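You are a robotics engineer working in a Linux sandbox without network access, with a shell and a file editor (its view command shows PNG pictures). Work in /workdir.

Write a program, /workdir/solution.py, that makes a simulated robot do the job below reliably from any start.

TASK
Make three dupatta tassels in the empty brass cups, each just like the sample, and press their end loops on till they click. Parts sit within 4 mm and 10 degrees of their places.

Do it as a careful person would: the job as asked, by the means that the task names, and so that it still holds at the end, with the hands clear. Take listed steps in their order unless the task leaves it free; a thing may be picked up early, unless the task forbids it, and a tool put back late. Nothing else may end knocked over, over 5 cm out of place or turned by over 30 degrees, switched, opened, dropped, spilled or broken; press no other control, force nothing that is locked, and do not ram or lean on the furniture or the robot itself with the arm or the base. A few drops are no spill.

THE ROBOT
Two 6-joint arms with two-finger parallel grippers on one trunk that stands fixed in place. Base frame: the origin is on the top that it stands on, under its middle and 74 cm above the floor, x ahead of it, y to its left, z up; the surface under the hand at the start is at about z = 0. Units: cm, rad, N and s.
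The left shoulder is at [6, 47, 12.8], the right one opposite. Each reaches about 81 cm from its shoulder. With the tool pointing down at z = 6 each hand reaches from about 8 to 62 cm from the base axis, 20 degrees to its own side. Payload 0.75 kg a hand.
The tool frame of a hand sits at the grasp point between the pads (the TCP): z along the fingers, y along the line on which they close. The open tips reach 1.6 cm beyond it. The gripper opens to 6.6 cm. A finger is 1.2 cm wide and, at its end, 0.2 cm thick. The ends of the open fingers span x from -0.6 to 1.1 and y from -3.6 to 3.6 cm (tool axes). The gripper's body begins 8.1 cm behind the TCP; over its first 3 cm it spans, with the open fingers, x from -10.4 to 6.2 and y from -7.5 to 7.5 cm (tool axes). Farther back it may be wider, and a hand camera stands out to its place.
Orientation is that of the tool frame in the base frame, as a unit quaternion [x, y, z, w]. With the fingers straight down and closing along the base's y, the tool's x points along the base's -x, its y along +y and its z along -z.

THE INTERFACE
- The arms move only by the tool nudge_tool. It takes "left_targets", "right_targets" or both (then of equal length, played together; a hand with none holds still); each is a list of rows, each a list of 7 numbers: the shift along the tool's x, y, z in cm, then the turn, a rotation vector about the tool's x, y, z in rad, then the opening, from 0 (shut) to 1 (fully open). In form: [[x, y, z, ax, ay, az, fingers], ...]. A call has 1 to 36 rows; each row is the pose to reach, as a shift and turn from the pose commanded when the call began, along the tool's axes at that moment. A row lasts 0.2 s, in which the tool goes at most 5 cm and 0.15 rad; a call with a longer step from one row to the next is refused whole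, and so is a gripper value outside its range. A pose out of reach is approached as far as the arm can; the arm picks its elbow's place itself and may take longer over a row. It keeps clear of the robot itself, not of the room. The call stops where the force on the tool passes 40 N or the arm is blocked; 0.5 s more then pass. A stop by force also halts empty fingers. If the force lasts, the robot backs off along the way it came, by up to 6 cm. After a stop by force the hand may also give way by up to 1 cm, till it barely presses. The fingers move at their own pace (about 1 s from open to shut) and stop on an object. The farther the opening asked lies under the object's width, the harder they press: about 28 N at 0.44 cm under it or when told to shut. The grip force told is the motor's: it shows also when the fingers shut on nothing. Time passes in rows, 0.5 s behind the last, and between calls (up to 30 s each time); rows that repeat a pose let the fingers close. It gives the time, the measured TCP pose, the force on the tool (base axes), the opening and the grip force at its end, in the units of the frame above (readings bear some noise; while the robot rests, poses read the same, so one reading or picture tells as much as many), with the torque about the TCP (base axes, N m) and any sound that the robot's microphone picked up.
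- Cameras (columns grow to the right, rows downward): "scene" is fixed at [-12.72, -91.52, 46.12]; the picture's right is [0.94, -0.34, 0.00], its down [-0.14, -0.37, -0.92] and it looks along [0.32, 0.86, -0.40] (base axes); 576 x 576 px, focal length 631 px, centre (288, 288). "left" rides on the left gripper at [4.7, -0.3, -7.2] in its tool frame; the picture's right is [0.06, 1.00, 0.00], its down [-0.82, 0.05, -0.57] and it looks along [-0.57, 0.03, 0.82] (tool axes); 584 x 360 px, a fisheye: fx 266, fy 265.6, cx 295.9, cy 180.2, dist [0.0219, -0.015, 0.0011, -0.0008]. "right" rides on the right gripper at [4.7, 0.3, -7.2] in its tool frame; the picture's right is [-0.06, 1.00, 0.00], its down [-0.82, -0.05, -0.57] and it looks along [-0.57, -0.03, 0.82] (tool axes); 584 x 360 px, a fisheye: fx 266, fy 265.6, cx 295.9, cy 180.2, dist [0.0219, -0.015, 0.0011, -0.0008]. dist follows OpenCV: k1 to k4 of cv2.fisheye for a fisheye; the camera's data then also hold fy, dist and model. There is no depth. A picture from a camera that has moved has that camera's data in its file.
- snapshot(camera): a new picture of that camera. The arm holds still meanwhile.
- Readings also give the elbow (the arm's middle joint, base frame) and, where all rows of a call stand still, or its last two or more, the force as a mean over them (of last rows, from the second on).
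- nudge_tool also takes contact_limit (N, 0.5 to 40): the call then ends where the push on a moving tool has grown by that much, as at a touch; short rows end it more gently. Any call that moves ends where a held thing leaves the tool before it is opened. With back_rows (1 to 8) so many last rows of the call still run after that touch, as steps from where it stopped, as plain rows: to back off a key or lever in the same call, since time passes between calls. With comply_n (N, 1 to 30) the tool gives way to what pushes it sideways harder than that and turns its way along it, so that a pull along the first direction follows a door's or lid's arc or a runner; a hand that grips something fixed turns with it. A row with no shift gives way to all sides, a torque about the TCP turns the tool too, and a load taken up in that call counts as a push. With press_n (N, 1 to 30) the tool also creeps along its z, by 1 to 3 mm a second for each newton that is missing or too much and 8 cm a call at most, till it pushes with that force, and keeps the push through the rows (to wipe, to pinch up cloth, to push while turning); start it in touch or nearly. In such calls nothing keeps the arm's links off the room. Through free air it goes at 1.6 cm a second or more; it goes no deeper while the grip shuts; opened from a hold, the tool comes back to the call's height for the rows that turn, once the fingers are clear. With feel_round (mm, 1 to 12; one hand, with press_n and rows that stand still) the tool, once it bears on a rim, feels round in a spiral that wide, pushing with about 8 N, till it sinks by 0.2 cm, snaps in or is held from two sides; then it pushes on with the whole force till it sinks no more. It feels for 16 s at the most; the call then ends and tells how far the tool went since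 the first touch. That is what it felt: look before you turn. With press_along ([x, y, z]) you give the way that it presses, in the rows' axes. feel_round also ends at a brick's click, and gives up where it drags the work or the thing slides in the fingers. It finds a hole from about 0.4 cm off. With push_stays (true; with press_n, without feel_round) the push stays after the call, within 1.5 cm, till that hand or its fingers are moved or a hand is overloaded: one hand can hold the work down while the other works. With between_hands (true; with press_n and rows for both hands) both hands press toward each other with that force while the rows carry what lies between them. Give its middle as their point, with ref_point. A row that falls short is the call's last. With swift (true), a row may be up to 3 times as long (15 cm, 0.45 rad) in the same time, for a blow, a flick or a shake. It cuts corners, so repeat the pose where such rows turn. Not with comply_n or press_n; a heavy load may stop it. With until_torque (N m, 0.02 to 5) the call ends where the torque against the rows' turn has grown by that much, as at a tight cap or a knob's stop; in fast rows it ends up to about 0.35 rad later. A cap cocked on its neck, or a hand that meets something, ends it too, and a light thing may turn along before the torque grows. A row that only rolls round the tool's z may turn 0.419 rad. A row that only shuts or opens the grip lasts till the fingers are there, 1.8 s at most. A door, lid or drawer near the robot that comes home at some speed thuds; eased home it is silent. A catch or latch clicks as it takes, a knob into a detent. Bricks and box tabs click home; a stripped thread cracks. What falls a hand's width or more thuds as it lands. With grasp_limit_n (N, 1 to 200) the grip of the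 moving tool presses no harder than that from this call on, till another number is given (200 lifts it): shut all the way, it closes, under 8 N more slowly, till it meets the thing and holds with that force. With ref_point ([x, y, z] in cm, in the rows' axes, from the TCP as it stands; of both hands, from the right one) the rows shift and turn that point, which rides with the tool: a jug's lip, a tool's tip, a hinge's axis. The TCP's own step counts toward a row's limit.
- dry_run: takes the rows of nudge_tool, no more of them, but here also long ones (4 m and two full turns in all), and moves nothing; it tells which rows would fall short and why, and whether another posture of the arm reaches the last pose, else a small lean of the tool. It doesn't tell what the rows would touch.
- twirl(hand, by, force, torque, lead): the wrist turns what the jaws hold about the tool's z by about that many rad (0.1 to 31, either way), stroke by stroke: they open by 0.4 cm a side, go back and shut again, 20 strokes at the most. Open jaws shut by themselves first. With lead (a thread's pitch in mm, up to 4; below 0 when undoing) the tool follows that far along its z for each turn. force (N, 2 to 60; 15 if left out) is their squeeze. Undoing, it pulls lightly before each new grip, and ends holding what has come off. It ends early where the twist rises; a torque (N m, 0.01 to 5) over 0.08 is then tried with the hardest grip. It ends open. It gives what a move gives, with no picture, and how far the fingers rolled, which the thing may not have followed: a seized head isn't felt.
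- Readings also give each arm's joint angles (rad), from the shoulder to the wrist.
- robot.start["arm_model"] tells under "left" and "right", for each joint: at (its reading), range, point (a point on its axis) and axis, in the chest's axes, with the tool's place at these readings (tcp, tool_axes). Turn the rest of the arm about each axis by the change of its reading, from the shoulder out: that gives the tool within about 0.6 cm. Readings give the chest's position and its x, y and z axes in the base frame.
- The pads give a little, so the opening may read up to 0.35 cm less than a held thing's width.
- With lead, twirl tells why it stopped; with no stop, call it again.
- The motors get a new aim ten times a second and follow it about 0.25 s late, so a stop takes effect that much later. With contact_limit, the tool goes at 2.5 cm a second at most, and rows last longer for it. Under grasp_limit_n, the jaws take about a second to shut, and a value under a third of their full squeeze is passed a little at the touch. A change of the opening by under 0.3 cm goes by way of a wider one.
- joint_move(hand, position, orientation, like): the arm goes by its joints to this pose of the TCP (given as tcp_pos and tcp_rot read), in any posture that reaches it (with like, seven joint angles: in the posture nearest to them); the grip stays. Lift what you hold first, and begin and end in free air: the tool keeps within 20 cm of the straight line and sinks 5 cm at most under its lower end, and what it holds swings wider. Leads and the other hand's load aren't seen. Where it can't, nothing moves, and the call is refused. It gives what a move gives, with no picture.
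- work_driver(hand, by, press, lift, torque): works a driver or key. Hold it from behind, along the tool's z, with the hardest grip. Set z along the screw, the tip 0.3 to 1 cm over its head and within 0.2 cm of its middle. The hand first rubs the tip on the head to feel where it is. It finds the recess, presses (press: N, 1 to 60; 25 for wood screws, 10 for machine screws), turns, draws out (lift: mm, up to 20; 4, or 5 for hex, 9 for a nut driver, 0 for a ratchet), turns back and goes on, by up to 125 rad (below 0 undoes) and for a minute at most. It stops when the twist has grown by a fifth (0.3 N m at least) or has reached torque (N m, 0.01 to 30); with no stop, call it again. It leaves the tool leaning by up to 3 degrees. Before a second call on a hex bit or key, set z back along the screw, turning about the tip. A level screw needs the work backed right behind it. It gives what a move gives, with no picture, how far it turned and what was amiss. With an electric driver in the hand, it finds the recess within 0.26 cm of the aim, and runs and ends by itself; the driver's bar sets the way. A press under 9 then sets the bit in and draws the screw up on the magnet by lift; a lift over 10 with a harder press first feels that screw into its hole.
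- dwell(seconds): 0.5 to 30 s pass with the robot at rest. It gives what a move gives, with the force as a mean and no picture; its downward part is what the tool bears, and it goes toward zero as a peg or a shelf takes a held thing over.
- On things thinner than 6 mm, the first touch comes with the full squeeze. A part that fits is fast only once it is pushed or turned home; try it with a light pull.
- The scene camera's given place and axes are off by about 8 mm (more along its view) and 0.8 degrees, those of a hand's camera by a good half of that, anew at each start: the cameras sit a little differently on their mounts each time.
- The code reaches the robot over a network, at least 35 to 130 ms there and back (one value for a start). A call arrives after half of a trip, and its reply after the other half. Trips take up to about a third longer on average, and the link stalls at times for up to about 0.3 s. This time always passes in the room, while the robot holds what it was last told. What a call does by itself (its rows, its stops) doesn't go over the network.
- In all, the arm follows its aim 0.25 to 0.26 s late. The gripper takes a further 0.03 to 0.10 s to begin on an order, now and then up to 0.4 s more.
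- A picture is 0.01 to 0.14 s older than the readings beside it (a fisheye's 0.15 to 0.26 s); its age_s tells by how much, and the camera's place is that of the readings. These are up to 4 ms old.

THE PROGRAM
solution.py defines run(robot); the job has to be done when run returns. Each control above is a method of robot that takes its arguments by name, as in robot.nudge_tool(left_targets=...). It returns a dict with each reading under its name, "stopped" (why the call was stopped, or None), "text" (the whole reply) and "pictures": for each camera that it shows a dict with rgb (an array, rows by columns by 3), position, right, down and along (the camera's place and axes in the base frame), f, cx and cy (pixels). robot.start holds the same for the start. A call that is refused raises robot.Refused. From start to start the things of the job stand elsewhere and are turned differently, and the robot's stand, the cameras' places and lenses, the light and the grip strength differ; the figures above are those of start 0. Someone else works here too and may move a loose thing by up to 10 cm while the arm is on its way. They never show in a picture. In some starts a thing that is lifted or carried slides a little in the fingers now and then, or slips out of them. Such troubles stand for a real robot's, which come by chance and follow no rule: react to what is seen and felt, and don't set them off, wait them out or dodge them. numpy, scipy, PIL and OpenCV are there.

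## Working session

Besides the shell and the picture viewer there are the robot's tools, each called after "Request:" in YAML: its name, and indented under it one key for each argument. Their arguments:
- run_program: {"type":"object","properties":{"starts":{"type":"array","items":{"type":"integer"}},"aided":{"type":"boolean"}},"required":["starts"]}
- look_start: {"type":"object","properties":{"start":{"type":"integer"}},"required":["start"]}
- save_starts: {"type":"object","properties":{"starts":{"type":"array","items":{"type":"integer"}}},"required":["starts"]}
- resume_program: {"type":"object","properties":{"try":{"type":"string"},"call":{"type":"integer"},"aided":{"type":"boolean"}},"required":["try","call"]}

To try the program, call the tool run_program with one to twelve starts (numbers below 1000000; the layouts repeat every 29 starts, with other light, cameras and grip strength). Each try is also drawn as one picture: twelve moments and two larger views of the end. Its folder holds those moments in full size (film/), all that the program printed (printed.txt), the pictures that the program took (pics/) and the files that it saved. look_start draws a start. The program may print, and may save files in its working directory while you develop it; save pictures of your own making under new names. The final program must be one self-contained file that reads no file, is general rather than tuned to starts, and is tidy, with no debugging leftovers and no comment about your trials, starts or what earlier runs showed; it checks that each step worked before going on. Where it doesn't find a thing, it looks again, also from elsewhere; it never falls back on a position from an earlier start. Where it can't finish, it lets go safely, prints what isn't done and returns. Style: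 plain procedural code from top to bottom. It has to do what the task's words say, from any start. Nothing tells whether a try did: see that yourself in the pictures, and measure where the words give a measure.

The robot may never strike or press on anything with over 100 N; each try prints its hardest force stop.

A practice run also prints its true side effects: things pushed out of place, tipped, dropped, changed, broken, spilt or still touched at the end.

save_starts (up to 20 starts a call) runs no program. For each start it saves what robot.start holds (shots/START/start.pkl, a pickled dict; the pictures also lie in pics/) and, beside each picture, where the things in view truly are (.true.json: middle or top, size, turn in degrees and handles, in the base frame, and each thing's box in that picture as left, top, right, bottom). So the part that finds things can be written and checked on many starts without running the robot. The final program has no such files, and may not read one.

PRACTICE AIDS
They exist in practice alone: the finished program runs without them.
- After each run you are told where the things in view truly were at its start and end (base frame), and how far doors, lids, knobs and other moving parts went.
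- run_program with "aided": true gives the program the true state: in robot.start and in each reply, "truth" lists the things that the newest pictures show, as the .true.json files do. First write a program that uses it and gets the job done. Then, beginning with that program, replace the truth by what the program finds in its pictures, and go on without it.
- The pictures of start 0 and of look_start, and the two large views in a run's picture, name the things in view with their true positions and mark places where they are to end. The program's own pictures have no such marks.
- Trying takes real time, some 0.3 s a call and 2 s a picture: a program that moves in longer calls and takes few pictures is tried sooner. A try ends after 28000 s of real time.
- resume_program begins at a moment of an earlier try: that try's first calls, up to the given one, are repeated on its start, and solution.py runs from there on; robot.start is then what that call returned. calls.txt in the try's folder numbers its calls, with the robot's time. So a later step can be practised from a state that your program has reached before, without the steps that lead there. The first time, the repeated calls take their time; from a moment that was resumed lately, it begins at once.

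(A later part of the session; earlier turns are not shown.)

```bash
cd /workdir; ls; wc -l src/*.py dev/*.py; cat build.sh
```

```text
build.sh
dev
pics
runs
shots
solution.py
src
start0
tmp
  139 src/a_head.py
  182 src/b_arm.py
  335 src/c_vision.py
  204 src/d_map.py
  137 src/e_plan.py
   49 src/f_survey.py
  170 src/g_hands.py
   79 src/h_job.py
   36 dev/base.py
   40 dev/core.py
   23 dev/e1.py
   24 dev/e2.py
   28 dev/e3.py
   24 dev/kin.py
   47 dev/m1.py
    9 dev/m2.py
   38 dev/wrap.py
 1564 total
#!/bin/bash
# build.sh [dev main]: with a dev main the program logs; without it is the final file
cd /workdir
if [ -z "$1" ]; then cat src/[a-z]_*.py > solution.py; else cat src/[a-y]_*.py dev/wrap.py $1 > solution.py; fi
python3 -c "import ast;ast.parse(open('solution.py').read())" && wc -l solution.py
```

```bash
cd /workdir; cat src/a_head.py src/b_arm.py
```

```text
"""Make three tassels like the sample: tassel, bell cap, large bead, pearl bead, end loop.

The hand cameras first survey the table. The same pictures calibrate both arms, so that all later
poses are true ones and not merely what the motors read. Every part is then picked, carried and
set on under the eye of the cameras. Lengths are in cm, angles in rad.
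"""
import cv2
import numpy as np
from scipy import ndimage, sparse
from scipy.optimize import linear_sum_assignment
from scipy.sparse.linalg import splu
from scipy.spatial.transform import Rotation

HANDS = ("left", "right")
INWARD = {"left": -1, "right": 1}
JOINTS = [0, 1, 3, 4, 5, 6]
UP = np.array([0.0, 0.0, 1.0])
FULL_OPENING = 6.6
TRAY_FLOOR = 0.4
TABLE = np.array([[-8, -60], [66, 56]])
CELLS = 4
CUP_FLOOR, CUP_RIM, CUP_SPACING = 1.6, 4.0, 7.0
RACK_FLOOR, RACK_SPACING = 0.8, 5.8
PIN_TIP = 12.9
LAYERS = ("tassel", "cap", "bead", "pearl", "loop")
SEAT = {"tassel": 1.6, "cap": 8.4, "bead": 10.0, "pearl": 12.3, "loop": 13.9}
TALL = {"tassel": PIN_TIP, "cap": 1.6, "bead": 2.3, "spare": 2.3, "pearl": 1.6, "loop": 2.6, "cup": 2.4}

# Where a part is held and where the fingertips end, both above its foot, and its width there.
HOLD = {"tassel": (5.9, 4.9, 1.95), "cap": (0.4, 0.13, 2.5), "bead": (1.15, 0.3, 2.6), "pearl": (0.8, 0.2, 1.9),
        "loop": (0.65, 0.18, 1.25)}

# Spread of an arm's errors: base shift and lean, joint zeros, shift and turn of the hand.
ERROR_SPREAD = np.r_[0.8, 0.3, 0.3, np.radians([0.3, 0.3, 1.0, 0.5, 0.5, 2.7, 2.2, 2.7]),
                     0.1, 0.1, 0.1, np.radians([0.35, 0.35, 0.35])]
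JOINT_NOISE = np.array([0.7, 0.7, 0.7, 1.0, 1.0, 1.2]) * 1e-3
FRICTION_LAG = {1: np.array([3, 1, 1, 1, 4.5, 1]) * 1e-3, -1: np.array([-2, -29, -13, -1, -3, -1]) * 1e-3}
STIFFNESS = np.array([43, 265, 227, 10, 37, 10]) * 100.0
LEARNING = np.array([0.25, 0.5, 0.35, 0.15, 0.25, 0.15])

# Outline of a fingertip in the tool frame; y counts outward from the finger's pad.
FINGERTIP = np.array([[1.244, 1.107, -0.4], [0.924, 0.007, 1.61], [-0.103, -0.007, 1.56], [-1.007, 0.246, -0.9]])

# Balls (x, y, z, radius) that cover a finger, and the rest of the hand with its cameras.
FINGER_BALLS = np.array([[0.6, 0.0, 1.35, 0.3], [0.1, 0.0, 1.3, 0.3], [0.3, 0.15, 0.5, 0.7], [0.2, 0.5, -0.7, 1.1],
                         [0.1, 1.1, -2.4, 1.5], [0.1, 2.0, -5.2, 2.1]])
HAND_BALLS = np.array([[0, y, -9.0, 2.2] for y in (-5, -2.5, 0, 2.5, 5)]
                      + [[4.7, 0, -7.4, 1.5], [-8.2, 0, -10.8, 2.7], [-4.5, 0, -11.8, 2.4]]
                      + [[0, 0, z, 3.5] for z in (-13, -17, -20)])

# Upright cylinders (x, y, radius, top): the robot's trunk and bases; the sample with its stand and card.
TRUNK = [[0, 0, 5.8, 12], [-3, 0, 4.5, 60], [6, 47, 10.5, 8], [6, -47, 10.5, 8]]
SAMPLE = [[0.5, 0, 2.0, 17], [0, 0, 4.3, 1.7], [3.8, -2.8, 1.8, 23], [3.8, 0, 1.8, 23], [3.8, 2.8, 1.8, 23]]

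# Poses about an arm's base: azimuth, radius, height, swivel, tilt.
HOME = (15, 26, 28, 0, 0)
LOOKOUTS = {
    "right": [(12, 21, 24, 0, -30), (-8, 23, 25, 0, -20), (5, 36, 27, 0, -10), (30, 46, 27, 0, 0), (35, 34, 27, 0, -10),
              (45, 21, 24, 0, -28), (88, 22, 25, 0, -25), (70, 38, 27, 0, -10), (58, 48, 27, 0, 0),
              (60, 50, 26, -35, 25), (50, 44, 22, 35, 25), (45, 30, 18, -35, 20), (45, 30, 18, 35, 20)],
    "left": [HOME, (30, 40, 28, 0, -10), (25, 23, 28, 0, -20), (55, 22, 28, 0, -28), (88, 22, 28, 0, -25),
             (70, 36, 28, 0, -10), (55, 48, 28, 0, 0), (65, 52, 26, -35, 25), (62, 52, 26, 35, 25), (62, 54, 22, 0, 25)],
}
TILTS = np.radians([2, 10, 18, 26, 34, 42])
SWIVELS = np.radians([0, 15, -15, 30, -30, 45, -45, 60, -60, 75, -75, 90, -90, 110, -110])


def ball(radius, height):
    """Profile of a bead with flat ends, as (radius, height) pairs."""
    angle = np.linspace(-1, 1, 13) * np.arcsin(height / 2 / radius)
    return np.c_[radius * np.cos(angle), height / 2 + radius * np.sin(angle)]


# Profiles of the things, all of which are round about an upright axis.
SHAPE = {
    "bead": ball(1.315, 2.3),
    "spare": ball(1.315, 2.3),
    "pearl": ball(0.96, 1.6),
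    "cap": np.array([[1.31, 0], [1.28, 0.3], [1.19, 0.6], [1.05, 0.9], [0.85, 1.2], [0.69, 1.42], [0.52, 1.6]]),
    "loop": np.array([[0.62, 0], [0.62, 1.0], [0.42, 1.3]]),
    "cup": np.array([[1.72, 0], [1.72, 2.4]]),
    "tassel": np.array([[1.25, 0], [1.25, 2.0], [1.15, 3.5], [0.95, 6.3], [0.85, 6.6], [0.6, 6.8]]),
}

# Heights at which the true outline is not that of the profile: the loop's ring, the tassel's neck.
UNSEEN = {"loop": (1.0, 99), "tassel": (4.2, 6.1)}
TIP_SEEN = 0.1

# Weights on red, green and blue, each relative to the table's, that make a thing stand out.
GOLD = (0.0, 1.0, -1.0)
TINT = {"bead": (-1.0, 1.0, 0.0), "pearl": (0.0, -0.6, 1.0), "cap": GOLD, "loop": GOLD, "spare": GOLD,
        "cup": (0.0, 1.0, -1.25), "tassel": (1.0, -1.0, 0.0)}

ARM = {}
VIEWS = []
MARKS = []
STACKS = []
WORLD = {}


class Trouble(Exception):
    """A step did not work."""


# ---------------------------------------------------------------- geometry

def unit(v):
    return v / np.linalg.norm(v, axis=-1, keepdims=True)


def length(v):
    return np.linalg.norm(v, axis=-1)


def turn(vector):
    return cv2.Rodrigues(np.asarray(vector, float))[0]


def turn_of(matrix):
    return Rotation.from_matrix(matrix).as_rotvec()


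def axes_of(*columns):
    return Rotation.from_matrix(np.array(columns, float).T).as_matrix()


def wrap(angle):
    return (angle + np.pi) % (2 * np.pi) - np.pi


def level(heading):
    return np.array([np.cos(heading), np.sin(heading), 0.0])


def attitude(heading, tilt):
    """Tool axes with the fingers leaning from straight down toward the heading."""
    return turn(UP * heading) @ turn([0, np.pi - tilt, 0])


# ---------------------------------------------------------------- arms

def load_arm(hand, start):
    model, picture = start["arm_model"][hand], start["pictures"][hand]
    chest = UP * start["chest position"][2]
    position = np.array(start[hand + "_tcp_pos"], float)
    axes = Rotation.from_quat(start[hand + "_tcp_rot"]).as_matrix()
    ARM[hand] = {
        "axis": unit(np.array(model["axis"], float)[JOINTS]), "point": np.array(model["point"])[JOINTS] + chest,
        "at": np.array(model["at"])[JOINTS], "range": np.array(model["range"])[JOINTS],
        "tcp": np.array(model["tcp"]) + chest, "axes": axes_of(*model["tool_axes"]),
        "errors": np.zeros(len(ERROR_SPREAD)), "order": (position, axes), "grip": 1.0,
        "lag": dict(FRICTION_LAG), "way": np.zeros(6), "load": None,
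        "lens": {key: picture[key] for key in ("f", "fy", "cx", "cy", "dist")},
        "mount": (axes.T @ (picture["position"] - position),
                  axes.T @ axes_of(picture["right"], picture["down"], picture["along"])),
    }
    take_reading(hand, start)
    ARM[hand]["aim"] = ARM[hand]["q"]


def chain(hand, q, true=True):
    """Tool position and axes, and each joint's axis and place: as they truly are, or as read."""
    arm = ARM[hand]
    errors = arm["errors"] * true
    axes = turn([errors[3], errors[4], 0])
    shift = arm["point"][0] - axes @ arm["point"][0] + errors[:3]
    joint_axes, joint_points = [], []
    for axis, point, angle in zip(arm["axis"], arm["point"], q - arm["at"] + errors[5:11]):
        joint_axes.append(axes @ axis)
        joint_points.append(axes @ point + shift)
        axes = axes @ turn(axis * angle)
        shift = joint_points[-1] - axes @ point
    tool = axes @ arm["axes"]
    position = axes @ arm["tcp"] + shift + tool @ errors[11:14]
    return position, tool @ turn(errors[14:]), np.array(joint_axes), np.array(joint_points)


def take_reading(hand, reply):
    """Note the joint angles, made finer by the tool's position, which has more digits."""
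    arm = ARM[hand]
    q = np.array(reply[hand + "_joint angles"], float)[JOINTS]
    position, _, axes, points = chain(hand, q, true=False)
    rates = np.cross(axes, position - points).T
    miss = np.array(reply[hand + "_tcp_pos"]) - position
    arm["q"] = q + rates.T @ np.linalg.solve(rates @ rates.T + 400 * np.eye(3), miss)
    arm["width"] = reply[hand + "_grip_width"]


def pose(hand):
    return chain(hand, ARM[hand]["q"])[:2]


def bearing(hand, position):
    """Direction and distance of a place from the arm's base."""
    offset = position[:2] - ARM[hand]["point"][0, :2]
    return np.arctan2(offset[1], offset[0]), length(offset)


def solve(hand, position, axes, q=None):
    """Joint angles that truly reach a pose, or None."""
    arm = ARM[hand]
    if q is None:
        direction = bearing(hand, position - 20 * axes[:, 2])[0]
        roll = wrap(direction - np.arctan2(-axes[0, 1], axes[1, 1]))
        q = np.array([direction * INWARD[hand], 0.0, 1.8, 0.0, 0.9, roll * INWARD[hand]])
    for _ in range(25):
        here, tool, joint_axes, points = chain(hand, q)
        miss = np.r_[position - here, 20 * cv2.Rodrigues(axes @ tool.T)[0].ravel()]
        if abs(miss).max() < 2e-3:
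            inside = (q > arm["range"][:, 0] + 0.06).all() and (q < arm["range"][:, 1] - 0.06).all()
            return q if inside and q[2] > 0.33 and q[4] > 0.15 else None
        rates = np.vstack([np.cross(joint_axes, here - points).T, 20 * joint_axes.T])
        step = np.linalg.solve(rates.T @ rates + 0.02 * np.eye(6), rates.T @ miss)
        q = q + step * min(1, 0.4 / abs(step).max())
    return None


def drive(hand, goals, settle=2, learn=True, **options):
    """Run through joint goals, one a row. Each joint is led by the lag that its friction causes."""
    arm = ARM[hand]
    before = last = arm["q"]
    aim, aims = arm["aim"], []
    for goal in goals:
        moving = abs(goal - last) > 5e-4
        arm["way"] = np.where(moving, np.sign(goal - last), arm["way"])
        aim = np.where(moving, goal + np.where(arm["way"] > 0, arm["lag"][1], arm["lag"][-1]), aim)
        last = np.where(moving, goal, last)
        aims.append(aim)
    reply = send(hand, aims + [aim] * settle, **options)
    for way in (1, -1):
        pulled = (arm["way"] == way) & (last != before) & learn
        change = np.clip(arm["aim"] - arm["q"] - arm["lag"][way], -0.015, 0.015)
        arm["lag"][way] = arm["lag"][way] + pulled * LEARNING * change
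    return reply


def send(hand, aims, **options):
    """Command joint aims as rows of tool poses."""
    arm = ARM[hand]
    poses, waiting = [(arm["aim"], *arm["order"])], aims[::-1]
    while waiting:
        position, axes = chain(hand, waiting[-1], true=False)[:2]
        if length(position - poses[-1][1]) > 4.9 or length(turn_of(axes @ poses[-1][2].T)) > 0.147:
            waiting.append((waiting[-1] + poses[-1][0]) / 2)
        else:
            poses.append((waiting.pop(), position, axes))
    for first in range(1, len(poses), 36):
        batch = poses[first:first + 36]
        origin, axes = arm["order"]
        rows = [np.r_[axes.T @ (p - origin), turn_of(axes.T @ r), arm["grip"]].tolist() for _, p, r in batch]
        reply = WORLD["robot"].nudge_tool(**{hand + "_targets": rows}, **options)
        take_reading(hand, reply)
        arm["aim"], arm["order"] = batch[-1][0], batch[-1][1:]
        if reply["stopped"]:
            arm["aim"], arm["order"] = arm["q"], chain(hand, arm["q"], true=False)[:2]
            raise Trouble(f"the {hand} hand was stopped: {reply['stopped']}")
    return reply


def eased(count):
    t = np.linspace(0, 1, count + 1)[1:]
    return 0.4 * t + 0.6 * t * t * (3 - 2 * t)


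def slide(hand, position, axes, pace=1.2, **options):
    """Move the tool along a straight line, `pace` cm a row."""
    here, tool = pose(hand)
    twist, goals = turn_of(axes @ tool.T), [ARM[hand]["q"]]
    for t in eased(int(max(length(position - here) / pace, length(twist) / 0.08)) + 1):
        goals.append(solve(hand, here + t * (position - here), turn(t * twist) @ tool, goals[-1]))
        if goals[-1] is None:
            raise Trouble(f"the {hand} hand cannot reach {np.round(position, 1)}")
    return drive(hand, goals[1:], **options)


def joint_path(hand, stops, pace):
    """Joint goals from stop to stop, about `pace` cm a row."""
    poses = [chain(hand, q)[:2] for q in stops]
    spans = [max(length(b[0] - a[0]), 30 * length(turn_of(b[1] @ a[1].T)), 25 * abs(qb - qa).max(), 1e-3)
             for a, b, qa, qb in zip(poses, poses[1:], stops, stops[1:])]
    run = np.r_[0, np.cumsum(spans)]
    spots = eased(int(1.25 * run[-1] / pace) + 1) * run[-1]
    return np.stack([np.interp(spots, run, column) for column in np.transpose(stops)], -1)


def trim(hand, position, axes, within=0.07, tries=4):
    """Take out what is left of a position error, mostly with the wrist, which moves most finely."""
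    arm = ARM[hand]
    ease = np.array([1.0, 0.8, 1.2, 5.0, 5.0, 5.0])
    for _ in range(tries):
        here, tool, joint_axes, points = chain(hand, arm["q"])
        weight = np.array([1, 1, 0.7])
        if length((position - here) * weight) < within:
            return
        rates = np.vstack([(np.cross(joint_axes, here - points) * weight).T, 2.0 * joint_axes.T]) * ease
        miss = np.r_[(position - here) * weight, 2.0 * turn_of(axes @ tool.T)]
        step = ease * np.linalg.solve(rates.T @ rates + 20 * np.eye(6), rates.T @ miss)
        drive(hand, [arm["q"] + step], settle=1)


def grip(hand, width, rows=1):
    """Set the opening in cm; 0 shuts the fingers with their full force."""
    ARM[hand]["grip"] = float(np.clip(width / FULL_OPENING, 0, 1))
    return send(hand, [ARM[hand]["aim"]] * rows)


def renew_order(hand):
    """Order the arm's pose outright, so that the pose from which rows count is known."""
    arm = ARM[hand]
    position, axes = arm["order"]
    take_reading(hand, WORLD["robot"].joint_move(
        hand=hand, position=position.tolist(), orientation=Rotation.from_matrix(axes).as_quat().tolist(),
        like=np.insert(arm["q"], 2, 0).tolist()))


def post(hand, azimuth, radius, height, swivel=0, tilt=0):
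    """A pose given about the arm's base, with angles in degrees counted toward the other arm."""
    position = ARM[hand]["point"][0] * [1, 1, 0] + radius * level(INWARD[hand] * np.radians(azimuth)) + UP * height
    return position, attitude(INWARD[hand] * np.radians(azimuth + swivel), np.radians(tilt))
```

```bash
cd /workdir; cat src/c_vision.py
```

```text
# ---------------------------------------------------------------- pictures

def bend(lens, angle):
    k = lens["dist"]
    square = angle * angle
    return 1 + square * (k[0] + square * (k[1] + square * (k[2] + square * k[3])))


def project(lens, points):
    """Pixels of points given in the camera's frame."""
    radius = np.hypot(points[..., 0], points[..., 1]) + 1e-9
    angle = np.arctan2(radius, points[..., 2])
    scale = angle * bend(lens, angle) / radius
    return np.stack([lens["cx"] + lens["f"] * scale * points[..., 0],
                     lens["cy"] + lens["fy"] * scale * points[..., 1]], -1)


def rays(lens, pixels):
    """Directions of pixels in the camera's frame."""
    x, y = (pixels[..., 0] - lens["cx"]) / lens["f"], (pixels[..., 1] - lens["cy"]) / lens["fy"]
    radius = angle = np.hypot(x, y) + 1e-9
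    for _ in range(5):
        angle = radius / bend(lens, angle)
    return np.stack([np.sin(angle) * x / radius, np.sin(angle) * y / radius, np.cos(angle)], -1)


def sample(image, pixels):
    grid = pixels.reshape(-1, pixels.shape[-2], 2).astype(np.float32)
    values = cv2.remap(image, grid, None, cv2.INTER_LINEAR, borderMode=cv2.BORDER_REPLICATE)
    return values.reshape(pixels.shape[:-1] + image.shape[2:])


def place_view(view):
    """Work out where the camera stood, by the calibration as it is now."""
    offset, mount = ARM[view["hand"]]["mount"]
    position, tool, view["joint axes"], view["joint points"] = chain(view["hand"], view["q"] + view["noise"])
    view["tcp"], view["tool"], view["eye"], view["axes"] = position, tool, position + tool @ offset, tool @ mount


def snap(hand):
    """Take a picture with a hand's camera."""
    arm = ARM[hand]
    picture = WORLD["robot"].snapshot(camera=hand)["pictures"][hand]
    view = {"hand": hand, "lens": arm["lens"], "rgb": np.asarray(picture["rgb"]), "q": arm["q"],
            "noise": np.zeros(6), "width": arm["width"], "sights": []}
    place_view(view)
    VIEWS.append(view)
    return view


def local(view, points):
    return (points - view["eye"]) @ view["axes"]


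def pixels_of(view, points):
    return project(view["lens"], local(view, points))


def on_plane(view, pixels, height):
    """Where the rays of pixels meet a level plane."""
    direction = rays(view["lens"], pixels) @ view["axes"].T
    reach = (height - view["eye"][2]) / np.minimum(direction[..., 2], -1e-3)
    return view["eye"] + direction * reach[..., None]


def table_colour(views):
    """The table's colour: the commonest bright, warm tint in the upper part of the pictures."""
    rgb = np.vstack([view["rgb"][4:120:3, 90:-90:3].reshape(-1, 3) for view in views]) + 1.0
    tint = np.log(rgb[:, [0, 2]] / rgb[:, [1]])
    keep = (rgb[:, 1] > 70) & (rgb.max(1) < 250) & (tint[:, 0] - tint[:, 1] > 0.1)
    middle = np.median(tint[keep], 0)
    for _ in range(3):
        middle = np.median(tint[keep & (length(tint - middle) < 0.07)], 0)
    return np.exp([middle[0], 0, middle[1]]).astype(np.float32)


def colours(view):
    """The picture with the table's colour as (1, 1, 1)."""
    if WORLD.get("shown") is not view:
        image = view["rgb"].astype(np.float32) / ARM[view["hand"]]["table colour"]
        coarse = image[::4, ::4].reshape(-1, 3) + 1
        table = coarse[(np.ptp(np.log(coarse), axis=1) < 0.07) & (coarse[:, 1] > 75), 1]
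        WORLD["shown"], WORLD["colours"] = view, image / np.float32(np.median(table) if len(table) > 300 else 170)
    return WORLD["colours"]


def in_sight(view, pixels, margin=3):
    height, width = view["rgb"].shape[:2]
    x, y = pixels[..., 0], pixels[..., 1]
    inside = (x > margin) & (x < width - 1 - margin) & (y > margin) & (y < height - 1 - margin)
    return inside & (np.hypot(x - view["lens"]["cx"], y - view["lens"]["cy"]) < 280)


def behind_fingers(view, pixels, grow=2):
    """Which pixels the hand's own fingers cover."""
    if WORLD.get("masked") is not view:
        offset, mount = ARM[view["hand"]]["mount"]
        mask = np.zeros(view["rgb"].shape[:2], np.uint8)
        for side in (-1, 1):
            corners = FINGERTIP + [0, view["width"] / 2, 0]
            corners[0] += 2.2 * (corners[0] - corners[1])
            corners[3] += 2.0 * (corners[3] - corners[2])
            edge = np.vstack([np.linspace(corners[k], corners[k + 1], 8) for k in range(3)]) * [1, side, 1]
            outline = project(view["lens"], (edge - offset) @ mount)
            far = 300 + 400 * side
            outline = np.vstack([[far, outline[0, 1]], outline, [outline[-1, 0], 500], [far, 500]])
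            cv2.fillPoly(mask, [np.round(outline).astype(np.int32)], 1)
        WORLD["masked"], WORLD["finger gap"] = view, cv2.distanceTransform(1 - mask, cv2.DIST_L2, 3)
    return sample(WORLD["finger gap"], pixels) <= grow


def find_edges(image, pixels, normals, reach):
    """Along each normal, the offset at which the image falls most steeply, and that fall a pixel."""
    steps = np.arange(-reach - 2, reach + 2.01, 0.25)
    profiles = sample(image, pixels[:, None] + steps[:, None] * normals[:, None])
    fall = -4 * ndimage.gaussian_filter1d(profiles, 3.2, axis=1, order=1)
    best = fall[:, 8:-8].argmax(1) + 8
    a, b, c = (fall[np.arange(len(best)), best + k] for k in (-1, 0, 1))
    peak = (b >= a) & (b >= c)
    return steps[best] + 0.25 * np.clip(0.5 * (a - c) / np.minimum(a - 2 * b + c, -1e-9), -1, 1), b * peak


def edge_step(rates, offsets, weights, scale, stiffness):
    """Robust least squares step that brings an outline onto its edges, and the misses left."""
    step = np.zeros(rates.shape[1])
    for spread in (3 * scale, 2 * scale, scale, scale):
        w = weights / (1 + ((offsets - rates @ step) / spread) ** 2) ** 2
        step = np.linalg.solve(rates.T @ (rates * w[:, None]) + stiffness, rates.T @ (w * offsets))
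    return step, offsets - rates @ step


def pixel_rates(lens, points, normals):
    """How fast outline points move along their normals when they shift in the camera's frame."""
    moved = project(lens, points[:, None] + 1e-3 * np.eye(3)) - project(lens, points)[:, None]
    return np.einsum("nkj,nj->nk", moved, normals) * 1e3


def calibrate_mount(hand, views):
    """Find where the camera truly sits from the outline of the open fingertips."""
    arm = ARM[hand]
    lens, (offset, mount) = arm["lens"], arm["mount"]
    bright = -np.sort([view["rgb"][..., 0] for view in views], 0)[-3].astype(np.float32)
    points, along = [], []
    for side in (-1, 1):
        corners = (FINGERTIP + [0, np.mean([view["width"] for view in views]) / 2, 0]) * [1, side, 1]
        for k, count in enumerate((10, 8, 12)):
            points.append(corners[k] + (corners[k + 1] - corners[k]) * np.linspace(0.15, 0.85, count)[:, None])
            along.append(np.tile((corners[k + 1] - corners[k]) * side, (count, 1)))
    points, along = (np.vstack(points) - offset) @ mount, np.vstack(along) @ mount
    tangent = unit(project(lens, points + 0.01 * along) - project(lens, points))
    normals = np.c_[-tangent[:, 1], tangent[:, 0]]
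    shifts = np.mgrid[-1.2:1.21:0.08, -1.6:1.61:0.08, -2.1:2.11:0.3].reshape(3, -1).T
    pixels, smooth = project(lens, points + shifts[:, None]), cv2.GaussianBlur(bright, (0, 0), 1.5)
    shift = shifts[(sample(smooth, pixels - 3 * normals) - sample(smooth, pixels + 3 * normals)).sum(1).argmax()]
    roll, middle = 0.0, unit(points.mean(0))
    for reach in (4, 3, 2, 2):
        moved = points @ turn(middle * roll).T + shift
        offsets, falls = find_edges(bright, project(lens, moved), normals, reach)
        rates = pixel_rates(lens, moved, normals)
        rates = np.c_[rates, (rates * np.cross(middle, moved)).sum(1)]
        step, misses = edge_step(rates, offsets, 1.0 * (falls > 6), 0.6, np.diag([1, 1, 1, 100]))
        shift, roll = shift + step[:3], roll + step[3]
    if np.mean((abs(misses) < 1) & (falls > 6)) < 0.7:
        raise Trouble(f"the {hand} camera does not show its fingertips")
    mount = mount @ turn(-middle * roll)
    arm["mount"] = (offset - mount @ shift, mount)


def silhouette(lens, profile, foot, axis, count=40):
    """Points on the outline of a round, convex thing, their pixels and outward normals."""
    across = unit(np.cross(axis, foot + 1e-3))
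    angle = np.arange(48)[:, None] * np.pi / 24
    ring = 1.0012 * (np.cos(angle) * across + np.sin(angle) * np.cross(axis, across))
    points = (foot + profile[:, 1, None, None] * axis + profile[:, 0, None, None] * ring).reshape(-1, 3)
    hull = cv2.convexHull(project(lens, points).astype(np.float32), returnPoints=False).ravel()
    points = points[np.r_[hull, hull[0]]]
    run = np.r_[0, np.cumsum(length(np.diff(project(lens, points), axis=0)))]
    spots = (np.arange(count) + np.array([[0.5], [0.25], [0.75]])) * run[-1] / count
    points = np.stack([np.interp(spots, run, points[:, k]) for k in range(3)], -1)
    pixels, before, after = project(lens, points)
    normals = unit((after - before)[:, ::-1] * [1, -1])
    return points[0], pixels, normals * np.sign((normals * (pixels - pixels.mean(0))).sum())


def tinted(view, kind):
    return colours(view) @ np.array(TINT[kind], np.float32)


def middle_of(kind):
    return SHAPE[kind][-1, 1] / 2


def fit_outline(view, kind, foot, axis=UP, reach=4.0, hidden=-1.0, lean=1e-4):
    """Fit a thing's outline near where it is expected. Gives a sight: its middle in the camera's frame.

    The thing is covered up to the height `hidden`, and its axis may be off by about the angle `lean`."""
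    lens, image, profile, lift = view["lens"], tinted(view, kind), SHAPE[kind], middle_of(kind)
    middle, axis = local(view, foot + lift * axis), axis @ view["axes"]
    skipped = UNSEEN.get(kind, (99, 99))
    for span in (reach, max(2.0, reach / 2), 2.0, 1.5):
        points, pixels, normals = silhouette(lens, profile, middle - lift * axis, axis)
        height = (points - middle) @ axis + lift
        shown = in_sight(view, pixels) & (height > hidden) & ((height < skipped[0]) | (height > skipped[1]))
        shown &= ~behind_fingers(view, pixels, 1)
        if shown.sum() < 12:
            return None
        offsets, falls = find_edges(image, pixels, normals, span)
        weights = shown * np.clip(falls / max(np.median(falls[shown]), 0.01), 0, 1) ** 2
        rates, ray = pixel_rates(lens, points, normals), unit(middle)
        size = profile[:, 0].max() * lens["f"] / length(middle)
        stiffness = np.diag([1e-2] * 3 + [lean ** -2] * 3)
        stiffness[:3, :3] += np.outer(ray, ray) * (40 / length(middle)) ** 2
        step, misses = edge_step(np.c_[rates, np.cross(points - middle, rates)], offsets, weights,
                                 0.5 + 0.015 * size, stiffness)
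        middle, axis = middle + step[:3], turn(step[3:]) @ axis
    good = shown & (abs(misses) < 0.7 + 0.6 * (kind == "pearl") + 0.02 * size) & (falls > 0.012)
    grasp = rates[good].T @ rates[good] * 2 / len(good) / (0.25 + 0.004 * size) ** 2
    spread = np.linalg.inv(grasp + 1e-3 * np.eye(3)) + np.outer(ray, ray) * (0.4 * length(middle) / size) ** 2
    return {"kind": kind, "middle": middle, "axis": axis, "weight": np.linalg.cholesky(np.linalg.inv(spread)).T,
            "match": good.sum() / shown.sum(), "shown": shown.mean(), "pixels": pixels, "normals": normals,
            "size": size}


def seen_at(view, sight):
    """Foot of a sighted thing by the picture alone."""
    return view["eye"] + view["axes"] @ sight["middle"] - UP * middle_of(sight["kind"])


def ground_at(view, sight, height):
    """Foot of a sighted thing, if it stands at that height."""
    lift = middle_of(sight["kind"])
    return on_plane(view, project(view["lens"], sight["middle"]), height + lift) - UP * lift


def tints(rgb):
    """Redness, blueness and brightness as logarithms; all are 0 on the table."""
    log = np.log(np.maximum(rgb, 0) + 0.03)
    return log[..., 0] - log[..., 1], log[..., 2] - log[..., 1], log[..., 1]


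def grounds(rgb):
    """Which colours are the table's and which the tray's."""
    red, blue, bright = tints(rgb)
    return (abs(red) < 0.08) & (abs(blue) < 0.14), (red < -0.06) & (red > -0.35) & (blue > 0.14) & (bright < -0.15)


def blobs(view, mask, height):
    """Patches of a mask as (place on a level plane, width in cm)."""
    count, labels, stats, centres = cv2.connectedComponentsWithStats(mask.astype(np.uint8))
    found = []
    for k in range(1, count):
        if stats[k, 4] >= 14 and in_sight(view, centres[k]):
            place = on_plane(view, centres[k], height)
            distance = length(place - view["eye"])
            if distance < 62 and view["eye"][2] - height > 0.3 * distance:
                found.append((place, 2 * np.sqrt(stats[k, 4] / np.pi) * distance / view["lens"]["f"]))
    return found


def spot_parts(view):
    """Sights of all small parts that stand on the table or the tray."""
    image = colours(view)
    red, blue, bright = tints(cv2.GaussianBlur(image, (0, 0), 0.8))
    gold = (blue < -0.25) & (red < 0.3)
    masks = [(("bead",), (red < -0.42) & (blue < 0.4) & (bright > -1.4)), (("cap", "loop"), gold)]
    masks += [(("pearl",), (blue > 0.06) & (abs(red + 0.06) < 0.13) & (bright + blue > least)) for least in (-0.05, 0.2)]
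    sights = []
    for kinds, mask in masks:
        mask = cv2.morphologyEx(mask.astype(np.uint8), cv2.MORPH_CLOSE, np.ones((3, 3), np.uint8))
        for place, width in blobs(view, mask, 1.0):
            for kind in kinds:
                if 0.55 < width / (2 * SHAPE[kind][:, 0].max()) < (1.7 if kind == "loop" else 1.3):
                    foot = on_plane(view, pixels_of(view, place), 0.2 + middle_of(kind) + 0.25 * (kind == "loop"))
                    foot[2] = 0.2
                    sight = check_part(view, fit_outline(view, kind, foot, reach=2.5 + 60 / length(place - view["eye"])))
                    if sight and all(length(unit(sight["middle"]) - unit(other["middle"])) * length(sight["middle"]) > 1
                                     for other in sights):
                        sights.append(sight)
    return sights


def check_part(view, sight):
    """Keep a sight only if outline, size and surroundings are those of a part standing free."""
    if not sight or sight["shown"] < 0.6 or sight["match"] < 0.6:
        return None
    foot = ground_at(view, sight, 0.2)
    ratio = length(sight["middle"]) / length(foot + UP * middle_of(sight["kind"]) - view["eye"])
    if abs(np.log(ratio)) > 0.1 + 1.0 / sight["size"]:
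        return None
    image, pixels = colours(view), sight["pixels"]
    around = pixels + sight["normals"] * (3 + 0.25 * sight["size"])
    table, tray = grounds(sample(image, around)[in_sight(view, around, 0) & ~behind_fingers(view, around)])
    if len(table) < 12 or np.mean(table | tray) < 0.5:
        return None
    sight["floor"] = TRAY_FLOOR * (tray.sum() > table.sum())
    sight["bright"] = np.percentile(tints(sample(image, 0.6 * pixels + 0.4 * pixels.mean(0)))[2], 40)
    if sight["kind"] == "cap" and sight["bright"] > -0.2:
        spare = fit_outline(view, "spare", foot - UP * 0.3)
        if spare and spare["match"] >= sight["match"]:
            return {**sight, **spare}
    return sight


def find_tip(view, foot, top):
    """Where the pin of a standing tassel ends, or None. Its stack reaches up to the height `top`."""
    height = foot[2] + PIN_TIP
    across = unit(np.cross(foot - view["eye"], UP))
    sides, heights = np.arange(-2.0, 2.01, 0.025), np.arange(top, height + 2.0, 0.05)
    plane = foot * [1, 1, 0] + sides[:, None] * across + heights[:, None, None] * UP
    pixels = pixels_of(view, plane)
    strip = ndimage.uniform_filter1d(sample(tinted(view, "cap"), pixels), 7, axis=1)
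    ridge = strip - np.maximum(np.roll(strip, 12, 1), np.roll(strip, -12, 1))
    ridge[~in_sight(view, pixels)] = 0
    rows, best = np.arange(len(heights)), (0, None)
    for lean in np.arange(-0.1, 0.101, 0.01):
        columns = np.arange(20, len(sides) - 20) + np.round(lean * (heights - height) / 0.025).astype(int)[:, None]
        lines = ridge[rows[:, None], np.clip(columns, 0, len(sides) - 1)]
        scores = np.cumsum(np.clip(lines, 0, 0.25) - 0.05, 0)
        end, k = np.unravel_index(scores.argmax(), scores.shape)
        if scores[end, k] > best[0]:
            best = (scores[end, k], end, columns[:, k], lean)
    if best[0] < 0.5:
        return None
    _, end, columns, lean = best
    near = rows[max(end - 24, 0):end - 2]
    window = np.maximum(ridge[near[:, None], columns[near, None] + np.arange(-8, 9)], 0).sum(0) + 1e-6
    side = sides[columns[end]] + 0.025 * (window ** 2 @ np.arange(-8, 9)) / (window ** 2).sum()
    line = strip[rows, columns]
    fall = -ndimage.gaussian_filter1d(line, 2.0, order=1)
    end = max(end - 6, 0) + fall[max(end - 6, 0):end + 7].argmax()
    WORLD["tip debug"] = (best[0], lean, heights[end], side, strip, columns, end)
    tip = foot * [1, 1, 0] + side * across + heights[end] * UP
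    return on_plane(view, pixels_of(view, tip), height + TIP_SEEN)
```

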